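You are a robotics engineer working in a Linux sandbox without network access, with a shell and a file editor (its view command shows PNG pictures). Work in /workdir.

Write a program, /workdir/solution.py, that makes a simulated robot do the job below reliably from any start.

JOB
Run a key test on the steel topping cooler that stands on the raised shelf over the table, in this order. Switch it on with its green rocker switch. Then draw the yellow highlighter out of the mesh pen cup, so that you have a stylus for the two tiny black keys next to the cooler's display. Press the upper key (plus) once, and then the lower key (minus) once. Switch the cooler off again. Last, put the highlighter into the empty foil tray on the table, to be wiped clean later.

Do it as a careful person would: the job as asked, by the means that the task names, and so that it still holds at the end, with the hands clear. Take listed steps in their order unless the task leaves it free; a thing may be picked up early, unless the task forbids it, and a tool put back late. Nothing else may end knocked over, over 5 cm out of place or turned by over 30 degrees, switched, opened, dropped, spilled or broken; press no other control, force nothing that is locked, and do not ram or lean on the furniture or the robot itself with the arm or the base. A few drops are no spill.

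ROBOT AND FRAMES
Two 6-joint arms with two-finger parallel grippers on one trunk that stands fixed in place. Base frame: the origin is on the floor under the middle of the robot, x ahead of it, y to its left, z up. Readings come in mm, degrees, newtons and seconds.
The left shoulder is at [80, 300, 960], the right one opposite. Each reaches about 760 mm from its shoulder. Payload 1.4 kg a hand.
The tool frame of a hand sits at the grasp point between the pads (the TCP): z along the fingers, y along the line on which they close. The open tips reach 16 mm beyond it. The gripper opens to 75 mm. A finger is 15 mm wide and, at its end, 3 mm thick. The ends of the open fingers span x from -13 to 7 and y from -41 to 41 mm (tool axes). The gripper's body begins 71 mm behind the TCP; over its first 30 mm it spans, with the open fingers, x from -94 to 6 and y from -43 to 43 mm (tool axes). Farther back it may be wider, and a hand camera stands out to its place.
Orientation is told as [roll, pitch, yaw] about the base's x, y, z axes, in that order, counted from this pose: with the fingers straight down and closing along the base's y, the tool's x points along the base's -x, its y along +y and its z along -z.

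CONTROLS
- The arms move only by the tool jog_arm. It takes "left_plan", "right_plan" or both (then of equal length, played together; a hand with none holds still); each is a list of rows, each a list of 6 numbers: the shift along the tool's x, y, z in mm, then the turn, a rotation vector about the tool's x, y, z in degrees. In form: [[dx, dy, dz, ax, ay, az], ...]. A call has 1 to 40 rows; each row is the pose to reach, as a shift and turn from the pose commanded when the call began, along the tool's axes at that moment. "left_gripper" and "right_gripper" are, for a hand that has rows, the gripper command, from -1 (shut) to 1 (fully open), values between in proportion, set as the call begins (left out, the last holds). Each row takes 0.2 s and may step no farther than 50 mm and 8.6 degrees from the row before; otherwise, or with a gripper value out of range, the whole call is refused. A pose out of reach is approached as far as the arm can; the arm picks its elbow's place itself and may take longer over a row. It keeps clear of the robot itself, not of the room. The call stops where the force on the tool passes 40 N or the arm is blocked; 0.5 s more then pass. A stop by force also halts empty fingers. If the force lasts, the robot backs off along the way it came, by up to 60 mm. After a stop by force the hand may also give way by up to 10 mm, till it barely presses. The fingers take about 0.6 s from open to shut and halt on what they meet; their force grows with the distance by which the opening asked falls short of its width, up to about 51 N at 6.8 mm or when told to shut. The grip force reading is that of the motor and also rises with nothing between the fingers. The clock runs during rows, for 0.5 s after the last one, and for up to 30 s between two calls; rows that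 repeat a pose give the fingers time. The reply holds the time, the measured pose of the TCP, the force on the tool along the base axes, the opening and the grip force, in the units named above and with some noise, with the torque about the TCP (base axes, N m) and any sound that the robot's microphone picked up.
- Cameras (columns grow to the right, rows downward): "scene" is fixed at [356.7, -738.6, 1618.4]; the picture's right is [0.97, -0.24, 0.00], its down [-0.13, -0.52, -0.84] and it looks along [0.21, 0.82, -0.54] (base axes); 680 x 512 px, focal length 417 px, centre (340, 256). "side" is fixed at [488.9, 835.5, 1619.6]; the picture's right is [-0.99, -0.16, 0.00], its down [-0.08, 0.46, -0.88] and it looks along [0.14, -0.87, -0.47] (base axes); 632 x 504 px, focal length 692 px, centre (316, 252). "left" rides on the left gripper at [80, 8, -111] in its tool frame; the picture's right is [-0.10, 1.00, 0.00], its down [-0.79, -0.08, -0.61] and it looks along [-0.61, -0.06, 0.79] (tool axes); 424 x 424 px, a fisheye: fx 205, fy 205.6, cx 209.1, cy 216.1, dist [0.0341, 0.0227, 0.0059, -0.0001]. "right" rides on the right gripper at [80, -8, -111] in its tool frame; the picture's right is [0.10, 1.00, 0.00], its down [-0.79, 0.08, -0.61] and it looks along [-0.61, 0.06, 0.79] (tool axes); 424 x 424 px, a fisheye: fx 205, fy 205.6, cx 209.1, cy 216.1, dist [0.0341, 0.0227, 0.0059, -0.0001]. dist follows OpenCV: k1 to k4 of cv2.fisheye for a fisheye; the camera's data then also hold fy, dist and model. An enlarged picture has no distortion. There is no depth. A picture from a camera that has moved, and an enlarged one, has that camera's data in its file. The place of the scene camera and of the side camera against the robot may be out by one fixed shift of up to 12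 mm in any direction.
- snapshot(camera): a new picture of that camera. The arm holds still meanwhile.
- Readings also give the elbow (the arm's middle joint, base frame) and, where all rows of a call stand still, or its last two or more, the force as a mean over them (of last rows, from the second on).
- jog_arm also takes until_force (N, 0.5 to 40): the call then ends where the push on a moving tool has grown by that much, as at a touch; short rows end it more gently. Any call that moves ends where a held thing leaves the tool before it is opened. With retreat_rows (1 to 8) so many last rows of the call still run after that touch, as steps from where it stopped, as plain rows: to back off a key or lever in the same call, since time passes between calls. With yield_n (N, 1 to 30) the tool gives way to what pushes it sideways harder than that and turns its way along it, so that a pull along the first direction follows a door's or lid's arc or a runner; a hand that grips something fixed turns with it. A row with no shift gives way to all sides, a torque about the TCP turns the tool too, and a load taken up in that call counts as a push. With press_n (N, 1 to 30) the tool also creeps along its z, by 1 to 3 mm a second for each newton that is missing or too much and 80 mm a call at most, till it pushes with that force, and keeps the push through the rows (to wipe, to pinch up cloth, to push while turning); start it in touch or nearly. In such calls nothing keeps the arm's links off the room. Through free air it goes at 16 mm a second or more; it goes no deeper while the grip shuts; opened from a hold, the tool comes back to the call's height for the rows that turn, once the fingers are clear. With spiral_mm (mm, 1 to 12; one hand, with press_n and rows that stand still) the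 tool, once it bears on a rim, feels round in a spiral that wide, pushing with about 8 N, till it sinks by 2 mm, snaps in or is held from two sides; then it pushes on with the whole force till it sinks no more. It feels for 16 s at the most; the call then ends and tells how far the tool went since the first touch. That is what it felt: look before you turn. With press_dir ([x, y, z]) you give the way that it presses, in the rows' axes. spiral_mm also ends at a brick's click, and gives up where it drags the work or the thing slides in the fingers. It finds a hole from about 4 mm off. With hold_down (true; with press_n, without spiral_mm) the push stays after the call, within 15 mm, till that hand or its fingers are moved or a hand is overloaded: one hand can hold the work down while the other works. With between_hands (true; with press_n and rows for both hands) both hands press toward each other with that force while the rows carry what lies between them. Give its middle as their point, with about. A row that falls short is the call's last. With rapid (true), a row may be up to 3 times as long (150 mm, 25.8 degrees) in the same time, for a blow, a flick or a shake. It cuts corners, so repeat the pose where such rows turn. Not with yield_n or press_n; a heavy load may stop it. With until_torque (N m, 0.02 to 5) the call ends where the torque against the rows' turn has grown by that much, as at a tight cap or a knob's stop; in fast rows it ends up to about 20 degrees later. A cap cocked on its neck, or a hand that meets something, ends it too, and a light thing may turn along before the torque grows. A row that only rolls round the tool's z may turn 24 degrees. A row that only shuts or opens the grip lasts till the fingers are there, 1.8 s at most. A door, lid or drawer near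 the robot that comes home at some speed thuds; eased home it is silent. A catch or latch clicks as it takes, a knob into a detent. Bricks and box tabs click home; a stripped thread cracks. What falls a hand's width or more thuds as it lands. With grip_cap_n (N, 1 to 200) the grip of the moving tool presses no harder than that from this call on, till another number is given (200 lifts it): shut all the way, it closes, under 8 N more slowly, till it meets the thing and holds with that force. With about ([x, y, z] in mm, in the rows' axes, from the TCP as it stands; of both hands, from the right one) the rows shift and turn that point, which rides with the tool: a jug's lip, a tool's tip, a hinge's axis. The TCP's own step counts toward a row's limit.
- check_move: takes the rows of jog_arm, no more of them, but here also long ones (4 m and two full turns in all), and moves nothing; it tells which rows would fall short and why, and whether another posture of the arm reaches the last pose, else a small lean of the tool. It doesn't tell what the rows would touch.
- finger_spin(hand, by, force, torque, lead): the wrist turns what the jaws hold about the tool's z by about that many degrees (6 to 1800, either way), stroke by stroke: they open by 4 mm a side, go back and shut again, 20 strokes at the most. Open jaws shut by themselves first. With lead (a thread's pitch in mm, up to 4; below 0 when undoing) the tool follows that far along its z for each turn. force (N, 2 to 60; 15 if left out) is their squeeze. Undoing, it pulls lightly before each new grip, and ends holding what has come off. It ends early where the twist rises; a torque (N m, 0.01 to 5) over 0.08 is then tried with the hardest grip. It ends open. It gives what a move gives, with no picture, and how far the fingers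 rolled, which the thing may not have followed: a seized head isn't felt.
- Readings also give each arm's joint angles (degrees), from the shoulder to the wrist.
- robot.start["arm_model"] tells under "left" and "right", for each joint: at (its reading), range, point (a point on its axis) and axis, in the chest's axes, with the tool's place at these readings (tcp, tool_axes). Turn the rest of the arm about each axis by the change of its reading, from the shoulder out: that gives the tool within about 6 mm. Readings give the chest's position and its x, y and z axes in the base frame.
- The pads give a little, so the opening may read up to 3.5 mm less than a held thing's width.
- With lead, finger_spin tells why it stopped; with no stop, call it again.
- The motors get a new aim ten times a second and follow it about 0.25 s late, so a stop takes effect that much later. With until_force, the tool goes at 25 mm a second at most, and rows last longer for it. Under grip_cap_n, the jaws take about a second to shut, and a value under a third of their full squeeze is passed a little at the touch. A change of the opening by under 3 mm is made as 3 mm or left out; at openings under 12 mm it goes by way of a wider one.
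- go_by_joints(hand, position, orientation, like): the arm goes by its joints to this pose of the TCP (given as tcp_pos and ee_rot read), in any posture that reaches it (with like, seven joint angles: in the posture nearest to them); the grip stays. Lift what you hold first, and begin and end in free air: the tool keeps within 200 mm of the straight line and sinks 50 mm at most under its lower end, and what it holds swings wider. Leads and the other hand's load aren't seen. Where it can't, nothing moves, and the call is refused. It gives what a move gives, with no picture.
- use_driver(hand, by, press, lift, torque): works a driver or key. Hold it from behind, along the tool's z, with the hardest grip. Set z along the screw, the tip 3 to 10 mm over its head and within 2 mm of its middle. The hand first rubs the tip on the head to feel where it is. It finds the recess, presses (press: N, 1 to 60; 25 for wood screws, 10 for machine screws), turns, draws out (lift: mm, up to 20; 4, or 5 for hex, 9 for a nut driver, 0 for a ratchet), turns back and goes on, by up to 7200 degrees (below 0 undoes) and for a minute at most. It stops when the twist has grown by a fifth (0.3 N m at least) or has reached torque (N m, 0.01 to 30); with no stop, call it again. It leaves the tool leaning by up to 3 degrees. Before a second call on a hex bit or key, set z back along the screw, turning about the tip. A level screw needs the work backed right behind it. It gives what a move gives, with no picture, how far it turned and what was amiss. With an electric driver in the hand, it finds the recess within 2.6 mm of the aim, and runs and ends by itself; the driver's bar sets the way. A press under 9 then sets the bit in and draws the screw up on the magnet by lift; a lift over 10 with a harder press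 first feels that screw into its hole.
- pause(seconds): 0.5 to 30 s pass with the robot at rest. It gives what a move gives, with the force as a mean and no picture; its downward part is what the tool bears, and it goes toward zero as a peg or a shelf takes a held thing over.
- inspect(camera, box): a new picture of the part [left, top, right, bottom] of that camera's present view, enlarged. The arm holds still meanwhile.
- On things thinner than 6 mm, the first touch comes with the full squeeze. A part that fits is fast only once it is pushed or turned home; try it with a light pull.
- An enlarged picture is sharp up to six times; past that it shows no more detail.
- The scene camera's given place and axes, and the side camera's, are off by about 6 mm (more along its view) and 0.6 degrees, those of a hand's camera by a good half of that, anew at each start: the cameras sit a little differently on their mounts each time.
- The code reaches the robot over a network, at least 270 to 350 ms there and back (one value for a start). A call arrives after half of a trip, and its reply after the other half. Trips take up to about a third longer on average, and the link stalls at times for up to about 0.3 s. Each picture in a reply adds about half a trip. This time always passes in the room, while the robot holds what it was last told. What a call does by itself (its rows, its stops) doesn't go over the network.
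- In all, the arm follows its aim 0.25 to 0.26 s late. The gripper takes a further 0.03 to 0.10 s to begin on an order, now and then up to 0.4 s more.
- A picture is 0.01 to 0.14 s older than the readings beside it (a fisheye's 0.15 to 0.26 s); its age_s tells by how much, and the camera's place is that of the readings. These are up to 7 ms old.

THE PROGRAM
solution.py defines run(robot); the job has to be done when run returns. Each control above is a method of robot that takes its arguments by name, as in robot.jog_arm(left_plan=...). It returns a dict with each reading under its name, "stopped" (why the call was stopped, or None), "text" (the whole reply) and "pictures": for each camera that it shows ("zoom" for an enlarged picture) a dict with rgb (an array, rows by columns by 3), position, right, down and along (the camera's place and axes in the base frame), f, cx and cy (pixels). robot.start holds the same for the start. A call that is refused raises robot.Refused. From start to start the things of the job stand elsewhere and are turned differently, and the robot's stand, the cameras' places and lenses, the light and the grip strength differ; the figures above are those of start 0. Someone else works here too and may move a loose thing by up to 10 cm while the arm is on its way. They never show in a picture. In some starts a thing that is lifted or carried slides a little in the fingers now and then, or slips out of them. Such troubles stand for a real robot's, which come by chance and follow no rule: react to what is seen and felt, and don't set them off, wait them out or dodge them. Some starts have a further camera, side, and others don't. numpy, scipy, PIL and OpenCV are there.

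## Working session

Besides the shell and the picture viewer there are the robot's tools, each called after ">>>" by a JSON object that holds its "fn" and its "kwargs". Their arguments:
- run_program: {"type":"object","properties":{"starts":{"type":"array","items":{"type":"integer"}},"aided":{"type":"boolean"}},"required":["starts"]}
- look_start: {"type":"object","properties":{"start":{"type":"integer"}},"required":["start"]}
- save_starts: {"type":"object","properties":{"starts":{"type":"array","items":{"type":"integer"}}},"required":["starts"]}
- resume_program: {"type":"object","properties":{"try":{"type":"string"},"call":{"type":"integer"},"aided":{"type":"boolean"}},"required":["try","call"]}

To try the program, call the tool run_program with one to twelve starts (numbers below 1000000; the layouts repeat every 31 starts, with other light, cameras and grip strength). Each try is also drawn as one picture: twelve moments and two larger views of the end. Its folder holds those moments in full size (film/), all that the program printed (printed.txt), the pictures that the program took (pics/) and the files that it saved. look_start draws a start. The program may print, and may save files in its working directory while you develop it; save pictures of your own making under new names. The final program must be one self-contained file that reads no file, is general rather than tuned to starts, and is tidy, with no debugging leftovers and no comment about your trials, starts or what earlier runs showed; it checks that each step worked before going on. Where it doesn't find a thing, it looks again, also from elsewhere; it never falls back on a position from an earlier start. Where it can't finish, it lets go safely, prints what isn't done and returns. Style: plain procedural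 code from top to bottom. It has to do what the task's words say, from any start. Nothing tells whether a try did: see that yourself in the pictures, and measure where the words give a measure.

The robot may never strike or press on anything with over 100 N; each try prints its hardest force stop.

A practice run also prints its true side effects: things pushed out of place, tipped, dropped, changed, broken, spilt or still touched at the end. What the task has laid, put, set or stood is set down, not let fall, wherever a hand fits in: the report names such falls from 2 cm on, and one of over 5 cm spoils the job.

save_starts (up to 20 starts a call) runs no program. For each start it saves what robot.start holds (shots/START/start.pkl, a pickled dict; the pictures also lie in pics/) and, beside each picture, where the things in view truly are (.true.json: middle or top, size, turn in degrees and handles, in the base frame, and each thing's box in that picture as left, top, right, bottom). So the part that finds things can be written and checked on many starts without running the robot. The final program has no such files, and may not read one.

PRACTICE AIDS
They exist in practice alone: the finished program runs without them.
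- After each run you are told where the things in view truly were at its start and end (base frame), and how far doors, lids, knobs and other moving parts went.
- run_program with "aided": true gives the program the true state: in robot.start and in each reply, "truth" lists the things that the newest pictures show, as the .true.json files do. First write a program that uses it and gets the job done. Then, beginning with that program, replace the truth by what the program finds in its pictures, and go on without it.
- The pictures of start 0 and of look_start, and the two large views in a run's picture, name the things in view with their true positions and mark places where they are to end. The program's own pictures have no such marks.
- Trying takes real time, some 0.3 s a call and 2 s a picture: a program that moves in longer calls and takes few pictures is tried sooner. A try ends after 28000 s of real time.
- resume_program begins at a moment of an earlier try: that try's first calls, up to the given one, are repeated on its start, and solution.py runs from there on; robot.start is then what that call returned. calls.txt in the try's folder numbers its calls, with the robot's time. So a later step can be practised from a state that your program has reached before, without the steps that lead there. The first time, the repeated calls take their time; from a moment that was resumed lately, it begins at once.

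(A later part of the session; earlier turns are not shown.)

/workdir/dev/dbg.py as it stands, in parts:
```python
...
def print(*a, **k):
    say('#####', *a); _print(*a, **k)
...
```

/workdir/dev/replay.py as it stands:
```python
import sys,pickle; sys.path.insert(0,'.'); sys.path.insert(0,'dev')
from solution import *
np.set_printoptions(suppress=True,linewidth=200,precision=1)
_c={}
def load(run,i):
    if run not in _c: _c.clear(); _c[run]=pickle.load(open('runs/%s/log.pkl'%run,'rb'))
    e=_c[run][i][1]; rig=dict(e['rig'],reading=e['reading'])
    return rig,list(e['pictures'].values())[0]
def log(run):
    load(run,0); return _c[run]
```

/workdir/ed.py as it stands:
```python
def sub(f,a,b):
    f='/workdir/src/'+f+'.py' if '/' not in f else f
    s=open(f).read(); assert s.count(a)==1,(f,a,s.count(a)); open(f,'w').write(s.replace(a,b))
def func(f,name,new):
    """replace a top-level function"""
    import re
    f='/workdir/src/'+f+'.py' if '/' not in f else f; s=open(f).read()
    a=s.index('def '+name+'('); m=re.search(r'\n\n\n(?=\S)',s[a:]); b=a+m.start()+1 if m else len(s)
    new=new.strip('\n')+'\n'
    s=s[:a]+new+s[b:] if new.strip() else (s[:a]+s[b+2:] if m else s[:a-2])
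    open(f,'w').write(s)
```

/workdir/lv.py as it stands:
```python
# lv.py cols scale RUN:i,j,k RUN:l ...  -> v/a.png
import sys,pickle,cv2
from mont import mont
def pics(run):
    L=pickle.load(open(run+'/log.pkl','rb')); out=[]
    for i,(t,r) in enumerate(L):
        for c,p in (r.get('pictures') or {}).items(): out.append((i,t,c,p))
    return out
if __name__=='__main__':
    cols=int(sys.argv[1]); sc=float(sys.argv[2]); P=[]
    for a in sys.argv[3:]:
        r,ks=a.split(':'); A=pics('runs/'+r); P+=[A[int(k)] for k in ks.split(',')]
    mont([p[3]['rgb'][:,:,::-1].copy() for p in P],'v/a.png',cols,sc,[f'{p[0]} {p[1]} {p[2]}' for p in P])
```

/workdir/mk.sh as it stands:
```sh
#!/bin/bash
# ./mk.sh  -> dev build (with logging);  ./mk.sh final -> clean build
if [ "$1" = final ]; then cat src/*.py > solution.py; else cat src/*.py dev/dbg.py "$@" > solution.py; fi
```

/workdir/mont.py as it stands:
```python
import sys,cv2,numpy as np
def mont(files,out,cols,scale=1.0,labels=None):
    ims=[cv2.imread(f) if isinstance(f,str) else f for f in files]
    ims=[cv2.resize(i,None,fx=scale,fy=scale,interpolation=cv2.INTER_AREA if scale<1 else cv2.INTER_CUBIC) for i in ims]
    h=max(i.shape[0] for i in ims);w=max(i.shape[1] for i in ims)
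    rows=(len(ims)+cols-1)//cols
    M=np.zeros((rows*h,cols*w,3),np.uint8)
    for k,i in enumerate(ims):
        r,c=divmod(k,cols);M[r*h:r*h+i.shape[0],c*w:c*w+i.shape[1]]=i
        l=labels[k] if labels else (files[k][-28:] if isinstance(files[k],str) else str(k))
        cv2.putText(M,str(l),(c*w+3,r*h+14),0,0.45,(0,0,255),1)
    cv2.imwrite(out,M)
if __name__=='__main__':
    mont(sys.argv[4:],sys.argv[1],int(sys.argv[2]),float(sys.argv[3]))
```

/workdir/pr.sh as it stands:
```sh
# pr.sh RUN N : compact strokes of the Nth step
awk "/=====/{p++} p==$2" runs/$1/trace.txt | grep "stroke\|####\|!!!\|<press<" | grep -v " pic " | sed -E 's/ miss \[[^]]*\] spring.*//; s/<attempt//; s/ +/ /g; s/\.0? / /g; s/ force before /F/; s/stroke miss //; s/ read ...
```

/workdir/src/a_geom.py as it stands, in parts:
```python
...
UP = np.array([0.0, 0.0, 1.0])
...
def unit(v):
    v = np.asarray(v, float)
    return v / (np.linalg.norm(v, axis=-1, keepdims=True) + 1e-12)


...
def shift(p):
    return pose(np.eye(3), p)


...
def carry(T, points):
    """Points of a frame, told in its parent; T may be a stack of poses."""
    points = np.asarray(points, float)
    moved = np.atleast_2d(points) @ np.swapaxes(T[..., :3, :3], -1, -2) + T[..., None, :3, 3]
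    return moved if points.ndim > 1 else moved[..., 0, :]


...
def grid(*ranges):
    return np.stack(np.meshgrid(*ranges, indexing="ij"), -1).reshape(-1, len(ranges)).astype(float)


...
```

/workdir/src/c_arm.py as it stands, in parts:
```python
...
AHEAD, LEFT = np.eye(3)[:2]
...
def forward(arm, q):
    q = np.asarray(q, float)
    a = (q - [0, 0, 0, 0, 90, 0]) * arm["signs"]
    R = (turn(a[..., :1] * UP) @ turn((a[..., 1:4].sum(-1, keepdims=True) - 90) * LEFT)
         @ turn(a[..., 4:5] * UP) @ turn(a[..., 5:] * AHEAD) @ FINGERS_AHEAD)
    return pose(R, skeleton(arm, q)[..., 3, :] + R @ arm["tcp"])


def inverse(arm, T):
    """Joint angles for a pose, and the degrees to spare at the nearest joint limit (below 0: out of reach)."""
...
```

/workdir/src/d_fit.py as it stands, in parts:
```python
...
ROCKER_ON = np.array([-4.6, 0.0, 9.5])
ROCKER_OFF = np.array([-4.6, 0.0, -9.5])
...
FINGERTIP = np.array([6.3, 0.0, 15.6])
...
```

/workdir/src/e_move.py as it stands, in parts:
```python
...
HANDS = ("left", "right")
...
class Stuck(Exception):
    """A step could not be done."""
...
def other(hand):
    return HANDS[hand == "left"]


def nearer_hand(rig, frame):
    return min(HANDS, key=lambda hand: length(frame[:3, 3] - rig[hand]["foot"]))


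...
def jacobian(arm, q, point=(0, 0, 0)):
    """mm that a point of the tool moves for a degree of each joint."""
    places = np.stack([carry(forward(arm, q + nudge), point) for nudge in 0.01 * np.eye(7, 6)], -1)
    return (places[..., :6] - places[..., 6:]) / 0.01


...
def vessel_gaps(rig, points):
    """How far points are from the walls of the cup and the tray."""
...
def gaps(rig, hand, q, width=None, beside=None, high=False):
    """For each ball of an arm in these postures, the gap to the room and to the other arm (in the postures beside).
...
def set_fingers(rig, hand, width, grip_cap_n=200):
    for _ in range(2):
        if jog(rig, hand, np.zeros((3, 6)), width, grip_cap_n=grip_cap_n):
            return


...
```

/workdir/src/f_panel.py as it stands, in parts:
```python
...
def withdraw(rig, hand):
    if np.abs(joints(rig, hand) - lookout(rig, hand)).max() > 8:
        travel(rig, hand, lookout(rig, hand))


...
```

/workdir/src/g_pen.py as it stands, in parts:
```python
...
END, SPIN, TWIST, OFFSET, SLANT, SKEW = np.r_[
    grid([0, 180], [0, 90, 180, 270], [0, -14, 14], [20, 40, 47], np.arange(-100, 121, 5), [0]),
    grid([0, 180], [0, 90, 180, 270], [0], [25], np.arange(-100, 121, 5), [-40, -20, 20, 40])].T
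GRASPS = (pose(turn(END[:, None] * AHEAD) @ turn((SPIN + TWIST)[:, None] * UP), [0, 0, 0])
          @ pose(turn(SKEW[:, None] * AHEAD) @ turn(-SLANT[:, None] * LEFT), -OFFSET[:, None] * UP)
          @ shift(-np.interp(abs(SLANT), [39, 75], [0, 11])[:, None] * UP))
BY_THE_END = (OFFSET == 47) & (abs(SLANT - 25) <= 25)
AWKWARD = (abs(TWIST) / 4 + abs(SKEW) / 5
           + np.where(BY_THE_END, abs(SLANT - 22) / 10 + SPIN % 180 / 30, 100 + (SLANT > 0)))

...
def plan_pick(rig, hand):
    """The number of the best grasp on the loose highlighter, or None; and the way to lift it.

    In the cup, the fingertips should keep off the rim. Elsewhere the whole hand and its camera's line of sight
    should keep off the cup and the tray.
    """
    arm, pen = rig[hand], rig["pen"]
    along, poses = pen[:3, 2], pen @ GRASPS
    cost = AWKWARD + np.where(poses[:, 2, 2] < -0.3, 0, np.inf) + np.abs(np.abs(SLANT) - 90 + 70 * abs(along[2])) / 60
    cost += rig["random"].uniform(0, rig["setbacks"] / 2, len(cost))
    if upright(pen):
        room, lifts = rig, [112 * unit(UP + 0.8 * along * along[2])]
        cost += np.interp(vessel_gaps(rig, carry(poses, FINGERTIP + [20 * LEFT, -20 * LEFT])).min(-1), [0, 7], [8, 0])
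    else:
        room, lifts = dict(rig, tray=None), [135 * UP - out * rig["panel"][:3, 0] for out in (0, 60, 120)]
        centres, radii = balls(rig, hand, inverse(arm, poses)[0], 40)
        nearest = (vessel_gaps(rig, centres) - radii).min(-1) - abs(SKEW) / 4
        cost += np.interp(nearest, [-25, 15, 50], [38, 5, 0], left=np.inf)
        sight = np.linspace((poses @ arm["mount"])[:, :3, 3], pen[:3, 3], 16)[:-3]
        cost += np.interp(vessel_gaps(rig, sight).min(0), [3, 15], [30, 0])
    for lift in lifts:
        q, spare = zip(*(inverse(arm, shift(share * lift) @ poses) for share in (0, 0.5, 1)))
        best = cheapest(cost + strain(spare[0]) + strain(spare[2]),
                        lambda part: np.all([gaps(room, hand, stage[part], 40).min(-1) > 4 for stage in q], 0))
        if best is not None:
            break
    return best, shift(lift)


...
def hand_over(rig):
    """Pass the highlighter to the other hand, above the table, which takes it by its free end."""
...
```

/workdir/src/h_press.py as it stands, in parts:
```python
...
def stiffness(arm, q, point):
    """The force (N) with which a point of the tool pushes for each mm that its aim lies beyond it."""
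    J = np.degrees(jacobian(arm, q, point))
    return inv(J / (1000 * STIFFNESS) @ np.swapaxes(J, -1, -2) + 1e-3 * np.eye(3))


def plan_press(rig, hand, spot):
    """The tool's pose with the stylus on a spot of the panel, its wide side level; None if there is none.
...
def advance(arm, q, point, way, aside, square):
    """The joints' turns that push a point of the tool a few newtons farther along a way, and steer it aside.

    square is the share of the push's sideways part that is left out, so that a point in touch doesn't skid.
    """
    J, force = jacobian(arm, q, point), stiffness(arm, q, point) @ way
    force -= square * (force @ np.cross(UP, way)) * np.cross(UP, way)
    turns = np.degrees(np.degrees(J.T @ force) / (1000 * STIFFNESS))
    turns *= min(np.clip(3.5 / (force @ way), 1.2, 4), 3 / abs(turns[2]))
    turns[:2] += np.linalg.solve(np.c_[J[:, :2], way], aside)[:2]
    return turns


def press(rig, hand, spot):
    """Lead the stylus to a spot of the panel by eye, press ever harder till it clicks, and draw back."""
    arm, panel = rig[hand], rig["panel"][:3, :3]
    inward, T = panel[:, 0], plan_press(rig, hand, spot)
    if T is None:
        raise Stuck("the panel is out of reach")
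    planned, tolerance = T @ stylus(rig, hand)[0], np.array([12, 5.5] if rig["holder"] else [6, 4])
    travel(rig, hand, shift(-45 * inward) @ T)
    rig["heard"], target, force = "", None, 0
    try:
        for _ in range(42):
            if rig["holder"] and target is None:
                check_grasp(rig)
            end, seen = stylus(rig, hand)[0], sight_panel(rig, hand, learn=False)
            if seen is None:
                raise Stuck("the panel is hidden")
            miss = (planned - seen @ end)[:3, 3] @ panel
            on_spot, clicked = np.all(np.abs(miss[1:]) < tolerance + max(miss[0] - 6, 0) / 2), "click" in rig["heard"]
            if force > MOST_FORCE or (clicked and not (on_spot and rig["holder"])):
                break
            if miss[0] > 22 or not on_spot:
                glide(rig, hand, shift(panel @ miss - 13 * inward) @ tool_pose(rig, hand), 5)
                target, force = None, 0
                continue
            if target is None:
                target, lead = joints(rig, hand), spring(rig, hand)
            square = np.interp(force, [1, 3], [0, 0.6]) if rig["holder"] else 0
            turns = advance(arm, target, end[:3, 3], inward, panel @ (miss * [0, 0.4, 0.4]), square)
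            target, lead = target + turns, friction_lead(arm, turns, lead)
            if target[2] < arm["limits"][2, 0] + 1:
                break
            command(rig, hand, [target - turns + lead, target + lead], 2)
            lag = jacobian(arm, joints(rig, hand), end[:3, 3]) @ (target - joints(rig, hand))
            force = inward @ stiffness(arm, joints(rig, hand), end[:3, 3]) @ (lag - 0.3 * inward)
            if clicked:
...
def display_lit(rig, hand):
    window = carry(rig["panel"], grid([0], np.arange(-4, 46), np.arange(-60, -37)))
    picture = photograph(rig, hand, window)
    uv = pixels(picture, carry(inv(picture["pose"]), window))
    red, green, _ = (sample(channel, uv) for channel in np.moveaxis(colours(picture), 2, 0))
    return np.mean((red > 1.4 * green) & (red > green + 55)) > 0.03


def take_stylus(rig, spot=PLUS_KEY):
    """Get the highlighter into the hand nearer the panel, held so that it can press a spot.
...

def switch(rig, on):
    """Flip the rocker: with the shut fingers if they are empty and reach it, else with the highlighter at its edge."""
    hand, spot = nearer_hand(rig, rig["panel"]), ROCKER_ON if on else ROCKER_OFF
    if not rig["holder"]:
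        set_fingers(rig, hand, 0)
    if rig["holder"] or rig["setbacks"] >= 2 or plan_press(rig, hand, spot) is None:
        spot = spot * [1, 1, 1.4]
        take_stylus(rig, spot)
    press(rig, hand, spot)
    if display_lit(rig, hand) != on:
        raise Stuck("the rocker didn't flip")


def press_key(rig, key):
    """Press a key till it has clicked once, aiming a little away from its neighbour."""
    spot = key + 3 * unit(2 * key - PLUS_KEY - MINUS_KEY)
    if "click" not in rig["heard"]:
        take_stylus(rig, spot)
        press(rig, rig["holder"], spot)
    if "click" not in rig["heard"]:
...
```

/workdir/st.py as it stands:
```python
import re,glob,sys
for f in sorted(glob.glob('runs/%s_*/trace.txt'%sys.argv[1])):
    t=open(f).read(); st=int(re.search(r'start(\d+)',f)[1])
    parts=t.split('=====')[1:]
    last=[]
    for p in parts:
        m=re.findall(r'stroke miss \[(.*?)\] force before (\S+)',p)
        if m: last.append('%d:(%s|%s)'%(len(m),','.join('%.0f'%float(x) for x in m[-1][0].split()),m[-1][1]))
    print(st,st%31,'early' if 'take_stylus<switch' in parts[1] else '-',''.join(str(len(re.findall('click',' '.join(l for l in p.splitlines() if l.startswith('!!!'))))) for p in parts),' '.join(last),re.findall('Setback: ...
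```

View /workdir/runs/028_start16/film.png

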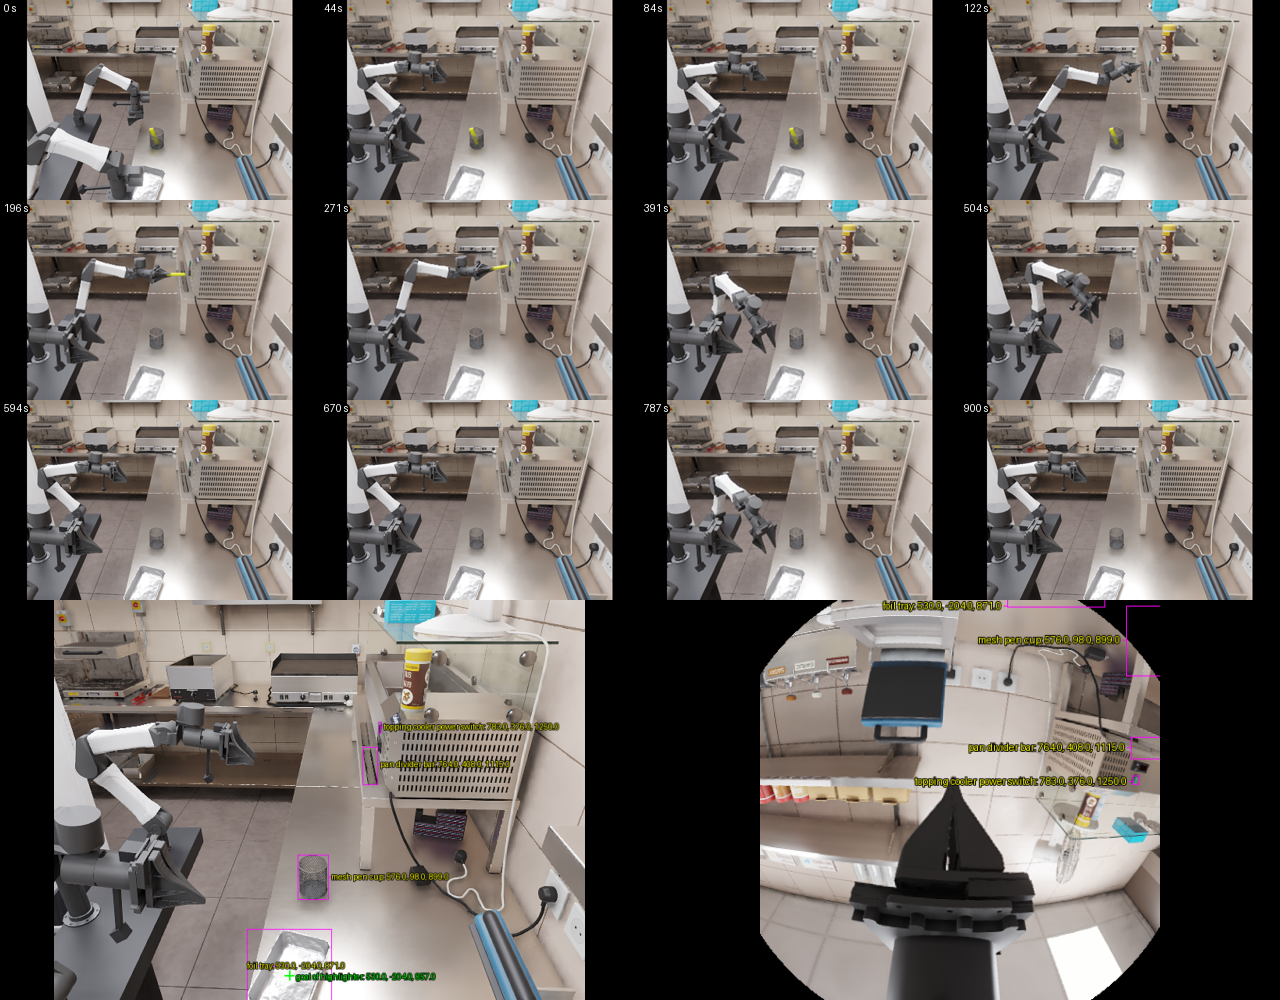

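```bash
cd /workdir && cat > t52.py <<'E'
import sys; sys.path.insert(0,'dev')
from replay import *
for run,i in (('028_start12',88),('028_start27',47),('028_start27',54),('025_start20012',None),('025_start20016',None),('025_start20017',None)):
    L=log(run)
    if i is None: i=[k for k,e in enumerate(L) if e[0]=='sight_pen'][2]
    rig,p=load(run,i); hand=list(L[i][1]['pictures'])[0]
    pen=rig['pen']; poses=pen@GRASPS
    g=vessel_gaps(rig, carry(poses, FINGERTIP + [20 * LEFT, -20 * LEFT])).min(-1)
    print(run,hand,'cup',rig['cup'][:2,3],'pen',pen[:3,3],'up',pen[:3,2],'y',pen[:3,1])
    for h in HANDS if run.startswith('028_start12') else [hand]:
        n=plan_pick(rig,h)[0]
        print('  ',h,'chosen',END[n],SPIN[n],TWIST[n],OFFSET[n],SLANT[n],'gap %.1f'%g[n])
        sp=inverse(rig[h],poses)[1]
        if run.startswith('028_start12'):
          for s in (0,90,180,270):
            m=BY_THE_END&(SPIN==s)&(poses[:,2,2]<-0.3)&(sp>5)
            print('     spin',s,m.sum(),'best gap',g[m].max().round(1) if m.any() else None)
E
python3 t52.py; python3 lv.py 3 0.7 028_start12:87,89,90
```

```text
028_start12 right cup [572.6 -20.7] pen [569.  -14.  906.7] up [-0.5 -0.2  0.8] y [0.8 0.3 0.5]Traceback (most recent call last):
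  File "/workdir/t52.py", line 12, in <module>
    print('  ',h,'chosen',END[n],SPIN[n],TWIST[n],OFFSET[n],SLANT[n],'gap %.1f'%g[n])
                                                                     ~~~~~~~~~~^~~~~
TypeError: only length-1 arrays can be converted to Python scalars
```

View /workdir/v/a.png

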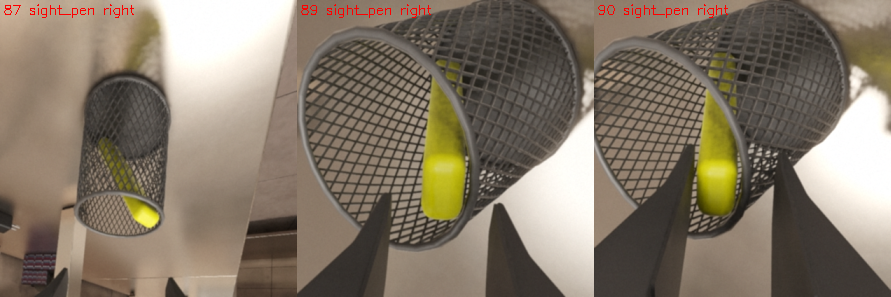

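```bash
cd /workdir && python3 - <<'E'
from ed import *
sub('g_pen','''.min(-1), [0, 7], [8, 0])
''','''.min(-1), [0, 7], [8, 0])
        cost += np.interp(np.abs(poses[:, 2, 1]), [0.3, 0.5], [0, 110])
''')
sub('g_pen','''    In the cup, the fingertips should keep off the rim. Elsewhere the whole hand and its camera's line of sight
    should keep off the cup and the tray.''','''    In the cup, the fingertips should keep off the rim and off the side that leans on it. Elsewhere the whole hand
    and its camera's line of sight should keep off the cup and the tray.''')
sub('h_press','''    J, force = jacobian(arm, q, point), stiffness(arm, q, point) @ way
    force -= square * (force @ np.cross(UP, way)) * np.cross(UP, way)
''','''    J, force = jacobian(arm, q, point), stiffness(arm, q, point) @ way
    sideways = unit(np.cross(forward(arm, q)[:3, 1], way))
    force -= square * (force @ sideways) * sideways
''')
sub('h_press','''    inward, T = panel[:, 0], plan_press(rig, hand, spot)''','''    inward, held, T = panel[:, 0], rig["holder"] == hand, plan_press(rig, hand, spot)''')
sub('h_press','''[12, 5.5] if rig["holder"] else''','''[12, 5.5] if held else''')
sub('h_press','''if rig["holder"] and target is None''','''if held and target is None''')
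sub('h_press','''(on_spot and rig["holder"])''','''(on_spot and held)''')
sub('h_press','''[0, 0.6]) if rig["holder"] else 0''','''[0, 0.6]) if held else 0''')
func('h_press','switch','''def switch(rig, on):
    """Flip the rocker: with the shut fingers if they are empty and reach it, else with the highlighter at its edge.

    After every second setback the other means is taken.
    """
    hand, spot = nearer_hand(rig, rig["panel"]), ROCKER_ON if on else ROCKER_OFF
    by_finger = (rig["holder"] == hand) == (rig["setbacks"] in (2, 4, 6))
    if by_finger:
        if rig["holder"] == hand:
            hand_over(rig)
        withdraw(rig, other(hand))
        set_fingers(rig, hand, 0)
    if not by_finger or plan_press(rig, hand, spot) is None:
        spot = spot * [1, 1, 1.4]
        take_stylus(rig, spot)
    press(rig, hand, spot)
    if display_lit(rig, hand) != on:
        raise Stuck("the rocker didn't flip")
''')
E
./mk.sh; sed -i 's/for h in HANDS if run.*/for h in [hand]:/' t52.py; python3 t52.py
```

```text
028_start12 right cup [572.6 -20.7] pen [569.  -14.  906.7] up [-0.5 -0.2  0.8] y [0.8 0.3 0.5]
   right chosen 180.0 0.0 0.0 47.0 0.0 gap 3.1
     spin 0 33 best gap 4.8
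     spin 90 27 best gap 10.8
     spin 180 20 best gap 4.8
     spin 270 0 best gap None
028_start27 left cup [503.2 311. ] pen [497.5 333.1 909.2] up [-0.1  0.2  1. ] y [ 0.5 -0.9  0.2]
   left chosen 180.0 0.0 0.0 47.0 40.0 gap 5.4
028_start27 left cup [503.2 311. ] pen [512.3 323.8 908. ] up [-0.2  0.3  0.9] y [ 0.6 -0.7  0.3]
   left chosen 180.0 90.0 0.0 47.0 50.0 gap 0.9
025_start20012 left cup [590.9  21.8] pen [578.1  22.4 912.5] up [-0.3  0.   1. ] y [-0. -1.  0.]
   left chosen 180.0 0.0 0.0 47.0 35.0 gap 10.8
025_start20016 right cup [ 357.9 -471.3] pen [ 349.9 -463.6  909.9] up [-0.2  0.2  1. ] y [-0.7 -0.7 -0. ]
   right chosen 180.0 0.0 0.0 47.0 25.0 gap 10.0
025_start20017 left cup [487.8 348.7] pen [478.4 339.7 912.5] up [-0.2 -0.2  1. ] y [ 0.7 -0.7 -0. ]
   left chosen 180.0 0.0 0.0 47.0 25.0 gap 8.7
```

```bash
cd /workdir && cat > t53.py <<'E'
import sys; sys.path.insert(0,'dev')
from replay import *
rig,p=load('028_start12',88); pen=rig['pen']; poses=pen@GRASPS
rig0,_=load('028_start12',84); rig['reading']=rig0['reading']
g=vessel_gaps(rig, carry(poses, FINGERTIP + [20 * LEFT, -20 * LEFT])).min(-1)
along=pen[:3,2]; lift=112 * unit(UP + 0.8 * along * along[2])
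for h in HANDS:
    n=plan_pick(rig,h)[0]; print(h, None if n is None else (SPIN[n],TWIST[n],OFFSET[n],SLANT[n]))
    q,sp=zip(*(inverse(rig[h], shift(s * lift) @ poses) for s in (0, 0.5, 1)))
    m=np.flatnonzero((OFFSET==47)&(SPIN%180==90)&(TWIST==0)&(SLANT%20==0)&(poses[:,2,2]<-0.3)&(sp[0]>5))
    for n in m: 
        G=gaps(rig,h,q[0][n],40)
        print('   ',END[n],SPIN[n],SLANT[n],'spare %.0f %.0f'%(sp[0][n],sp[2][n]),'tipgap %.1f'%g[n],'gap %.1f ball %d'%(G.min(),G.argmin()))
E
python3 t53.py
```

```text
left (np.float64(180.0), np.float64(0.0), np.float64(47.0), np.float64(65.0))
    180.0 90.0 20.0 spare 25 -31 tipgap 5.4 gap 2.5 ball 30
    180.0 90.0 40.0 spare 28 26 tipgap 7.5 gap -0.3 ball 20
right (np.float64(0.0), np.float64(0.0), np.float64(47.0), np.float64(0.0))
    180.0 90.0 0.0 spare 28 -20 tipgap 2.1 gap 1.7 ball 30
    180.0 90.0 20.0 spare 72 54 tipgap 5.4 gap 2.5 ball 30
    180.0 90.0 40.0 spare 61 73 tipgap 7.5 gap -0.3 ball 20
```

```bash
cd /workdir && python3 - <<'E'
from ed import *
sub('g_pen','''np.arange(-100, 121, 5), [0]),
''','''np.arange(-100, 121, 5), [0]),
    grid([0, 180], [0, 90, 180, 270], [0], [54], np.arange(0, 51, 5), [0]),
''')
sub('g_pen','BY_THE_END = (OFFSET == 47)','BY_THE_END = (OFFSET >= 47)')
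sub('g_pen','SPIN % 180 / 30, 100','SPIN % 180 / 30 + OFFSET - 47, 100')
E
./mk.sh; python3 t52.py | grep chosen; cat > dev/e9.py <<'E'


_press = press
def press(rig, hand, spot):
    if spot[1] == 0 and spot[2] < 0 and rig["setbacks"] < 2: raise Stuck("forced")
    _press(rig, hand, spot)
E
./mk.sh dev/e9.py
```

```text
   right chosen 180.0 0.0 0.0 47.0 0.0 gap 3.1
   left chosen 180.0 0.0 0.0 47.0 40.0 gap 5.4
   left chosen 180.0 90.0 0.0 47.0 50.0 gap 0.9
   left chosen 180.0 0.0 0.0 47.0 35.0 gap 10.8
   right chosen 180.0 0.0 0.0 47.0 25.0 gap 10.0
   left chosen 180.0 0.0 0.0 47.0 25.0 gap 8.7
```

>>> {"fn": "run_program", "kwargs": {"starts": [13,21,27], "aided": true}}

```text
start 13: the program ran to its end; ended at 351 s after 215 calls; force stops 0; side effects: none; picture: runs/029_start13/film.png
truly, at the start (base frame, mm): topping cooler power switch middle [806.0, 249.0, 1250.0], turned to -7.0 degrees (shut -7.0, open 7.0); highlighter middle [578.0, -22.0, 914.0], turned -5.0 degrees; topping cooler warmer key middle [800.0, 220.0, 1210.0], slid to -0.0 (shut 0.0, open 2.0); topping cooler colder key middle [800.0, 220.0, 1191.0], slid to -0.0 (shut 0.0, open 2.0); foil tray middle [512.0, -320.0, 871.0], turned -78.0 degrees; mesh pen cup middle [591.0, -21.0, 899.0], turned -5.0 degrees
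truly, at the end (base frame, mm): topping cooler power switch middle [806.0, 249.0, 1250.0], turned to -7.0 degrees (shut -7.0, open 7.0); highlighter middle [507.0, -312.0, 866.0], turned 31.0 degrees; topping cooler warmer key middle [800.0, 220.0, 1210.0], slid to -0.0 (shut 0.0, open 2.0); topping cooler colder key middle [800.0, 220.0, 1191.0], slid to -0.0 (shut 0.0, open 2.0); foil tray middle [514.0, -324.0, 871.0], turned -78.0 degrees; pan divider bar middle [787.0, 282.0, 1115.0], turned -5.0 degrees
truly, parts that move: topping cooler power switch turns from -7 (shut) to 7 (open) degrees: -7 at the start, -7 to 7 on the way, -7 at the end; topping cooler warmer key slides from 0 (shut) to 2 (open) mm: -0 at the start, -0 to 2 on the way, -0 at the end; topping cooler colder key slides from 0 (shut) to 2 (open) mm: -0 at the start, -0 to 2 on the way, -0 at the end; desk fan speed dial turns from 0 (shut) to 180 (open) degrees: 0 at the start, 0 to 0 on the way, 0 at the end; tape roll turns from 0 (shut) to 360 (open) degrees: -0 at the start, -0 to -0 on the way, -0 at the end; tray sealer power switch turns from -7 (shut) to 7 (open) degrees: -7 at the start, -7 to -7 on the way, -7 at the end; tray sealer head turns from 0 (shut) to 62 (open) degrees: -0 at the start, -0 to -0 on the way, -0 at the end
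Setback: forced
Setback: forced

start 21: the program ran to its end; ended at 573 s after 389 calls; force stops 0; side effects: none; picture: runs/029_start21/film.png
truly, at the start (base frame, mm): topping cooler power switch middle [704.0, -390.0, 1250.0], turned to -7.0 degrees (shut -7.0, open 7.0); highlighter middle [358.0, -462.0, 914.0], turned -43.0 degrees; foil tray middle [264.0, -709.0, 871.0], turned 124.0 degrees; mesh pen cup middle [368.0, -469.0, 899.0], turned -43.0 degrees; pan divider bar middle [710.0, -353.0, 1115.0], turned -43.0 degrees; power adaptor middle [644.0, -637.0, 865.0], turned -28.0 degrees; pail lid middle [462.0, -406.0, 458.0], turned -121.0 degrees
truly, at the end (base frame, mm): topping cooler power switch middle [704.0, -390.0, 1250.0], turned to -7.0 degrees (shut -7.0, open 7.0); highlighter middle [264.0, -711.0, 866.0], turned 156.0 degrees; topping cooler warmer key middle [682.0, -409.0, 1210.0], slid to -0.0 (shut 0.0, open 2.0); topping cooler colder key middle [682.0, -409.0, 1191.0], slid to -0.0 (shut 0.0, open 2.0); foil tray middle [275.0, -721.0, 871.0], turned 124.0 degrees; pan divider bar middle [710.0, -353.0, 1115.0], turned -43.0 degrees; mesh pen cup middle [368.0, -469.0, 899.0], turned -43.0 degrees; spice shaker middle [675.0, -526.0, 1415.0], turned -95.0 degrees; salt shaker middle [740.0, -484.0, 1407.0], turned -103.0 degrees
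truly, parts that move: topping cooler power switch turns from -7 (shut) to 7 (open) degrees: -7 at the start, -7 to 7 on the way, -7 at the end; topping cooler warmer key slides from 0 (shut) to 2 (open) mm: -0 at the start, -0 to 2 on the way, -0 at the end; topping cooler colder key slides from 0 (shut) to 2 (open) mm: -0 at the start, -0 to 2 on the way, -0 at the end; desk fan speed dial turns from 0 (shut) to 180 (open) degrees: 0 at the start, 0 to 0 on the way, 0 at the end; tape roll turns from 0 (shut) to 360 (open) degrees: -0 at the start, -0 to -0 on the way, -0 at the end; tray sealer head turns from 0 (shut) to 62 (open) degrees: -0 at the start, -0 to -0 on the way, -0 at the end; tray sealer power switch turns from -7 (shut) to 7 (open) degrees: -7 at the start, -7 to -7 on the way, -7 at the end; tray sealer film roll turns from 0 (shut) to 360 (open) degrees: -0 at the start, -0 to -0 on the way, -0 at the end
Setback: forced
Setback: forced
Setback: the rocker didn't flip
Setback: the rocker didn't flip

start 27: the program ran to its end; ended at 350 s after 205 calls; force stops 0; side effects: none; picture: runs/029_start27/film.png
truly, at the start (base frame, mm): topping cooler power switch middle [473.0, 654.0, 1250.0], turned to -7.0 degrees (shut -7.0, open 7.0); highlighter middle [498.0, 300.0, 914.0], turned 39.0 degrees; topping cooler warmer key middle [490.0, 628.0, 1210.0], slid to -0.0 (shut 0.0, open 2.0); topping cooler colder key middle [490.0, 628.0, 1191.0], slid to -0.0 (shut 0.0, open 2.0); foil tray middle [660.0, 223.0, 871.0], turned -56.0 degrees; mesh pen cup middle [507.0, 310.0, 899.0], turned 39.0 degrees
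truly, at the end (base frame, mm): topping cooler power switch middle [473.0, 654.0, 1250.0], turned to -7.0 degrees (shut -7.0, open 7.0); highlighter middle [661.0, 220.0, 866.0], turned 76.0 degrees; topping cooler warmer key middle [490.0, 628.0, 1210.0], slid to -0.0 (shut 0.0, open 2.0); topping cooler colder key middle [490.0, 628.0, 1191.0], slid to -0.0 (shut 0.0, open 2.0); foil tray middle [662.0, 216.0, 871.0], turned -56.0 degrees; mesh pen cup middle [507.0, 310.0, 899.0], turned 39.0 degrees; pan divider bar middle [437.0, 665.0, 1115.0], turned 39.0 degrees; spice shaker middle [605.0, 606.0, 1415.0], turned -13.0 degrees
truly, parts that move: topping cooler power switch turns from -7 (shut) to 7 (open) degrees: -7 at the start, -7 to 7 on the way, -7 at the end; topping cooler warmer key slides from 0 (shut) to 2 (open) mm: -0 at the start, -0 to 2 on the way, -0 at the end; topping cooler colder key slides from 0 (shut) to 2 (open) mm: -0 at the start, -0 to 2 on the way, -0 at the end; desk fan speed dial turns from 0 (shut) to 180 (open) degrees: 0 at the start, 0 to 0 on the way, 0 at the end; tape roll turns from 0 (shut) to 360 (open) degrees: -0 at the start, -0 to -0 on the way, -0 at the end; tray sealer power switch turns from -7 (shut) to 7 (open) degrees: -7 at the start, -7 to -7 on the way, -7 at the end
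Setback: forced
Setback: forced
```

```bash
cd /workdir && python3 st.py 029
```

```text
13 13 early 01011100 10:(-6,-0,-1|5.4) 8:(-5,-1,-2|1.5) 9:(-5,0,1|2.8) 16:(-0,-1,1|15.6) ['forced', 'forced'] 0
21 21 - 01011100 10:(1,-2,0|5.7) 8:(-9,-0,-2|3.8) 8:(-7,0,1|1.4) 84:(-8,-0,-1|5.9) ['forced', 'forced', "the rocker didn't flip", "the rocker didn't flip"] 0
27 27 - 01011100 7:(-0,-1,1|3.0) 8:(-7,0,-1|2.9) 11:(-9,0,1|-0.3) 7:(-1,0,-1|3.6) ['forced', 'forced'] 0
```

```bash
cd /workdir && bash pr.sh 029_start21 6 | sed 's/follow<//g' | grep -o "glide q \[[^;]*; \[.*" | cut -c1-700 | head -1; ./mk.sh; sed -i 's/(OFFSET==47)/(OFFSET==54)/; s/SLANT%20==0/SLANT%10==0/; s/for h in HANDS:/for h in ["right"]:/' t53.py; python3 t53.py
```

```text
glide q [ 0 24 83 -33 130 80.]; [15.4 -1.6 -4.9]F0 r-4.5 q83; [12 -0.6 -4.5]F-0.6 r-4.1 q82; [ 8.8 -0.1 -2 ]F-0.4 r-5.3 q82; [ 5.6 -0.8 1.1]F-0.9 r-3.8 q82; [ 3.6 -0.5 0.3]F-1.3 r-6 q82; [ 1.9 -0.3 0.3]F-0.9 r-4 q81; [ 1.3 -0.4 -0 ]F1.1 r-6.6 q81; [ 1.2 -1.7 -1.1]F2.8 r-9 q81; [ 0.9 -2.3 -1.4]F5.5 r-9.7 q81; [ 1 -3.7 -2.6]F7.6 r-10.5 q80
right (np.float64(0.0), np.float64(0.0), np.float64(47.0), np.float64(0.0))
    180.0 90.0 0.0 spare 29 -21 tipgap -0.4 gap 3.3 ball 30
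    180.0 90.0 10.0 spare 55 31 tipgap 1.5 gap 2.9 ball 30
    180.0 90.0 20.0 spare 72 53 tipgap 3.2 gap 2.4 ball 30
    180.0 90.0 30.0 spare 75 73 tipgap 4.7 gap 2.2 ball 30
    180.0 90.0 40.0 spare 61 73 tipgap 5.7 gap 2.3 ball 30
```

```bash
cd /workdir && python3 - <<'E'
from ed import *
sub('g_pen','''    grid([0, 180], [0, 90, 180, 270], [0], [54], np.arange(0, 51, 5), [0]),
''','')
sub('g_pen','BY_THE_END = (OFFSET >= 47)','BY_THE_END = (OFFSET == 47)')
sub('g_pen','SPIN % 180 / 30 + OFFSET - 47, 100','SPIN % 180 / 30, 100')
E
./mk.sh final; python3 -c "import solution"; awk 'length>120' solution.py | wc -l; wc -l solution.py; grep -n -i -E "truth|pickle|open\(|debug|trial|dev only" solution.py; diff <(cat bak/src022/*.py) solution.py | grep -c '^[<>]'; cp -r src bak/src030
```

```text
0
1540 solution.py
328:        trials = grid(depths, heading(way) + np.arange(-66, 67, 6), [-4, 0, 4], np.arange(-8, 9, 2))
329:        R = turn(trials[:, 1:2] * UP) @ turn(trials[:, 2:3] * LEFT) @ turn(trials[:, 3:] * AHEAD)
330:        poses = pose(camera[:3, :3].T @ R, trials[:, :1] * ray)
63
```

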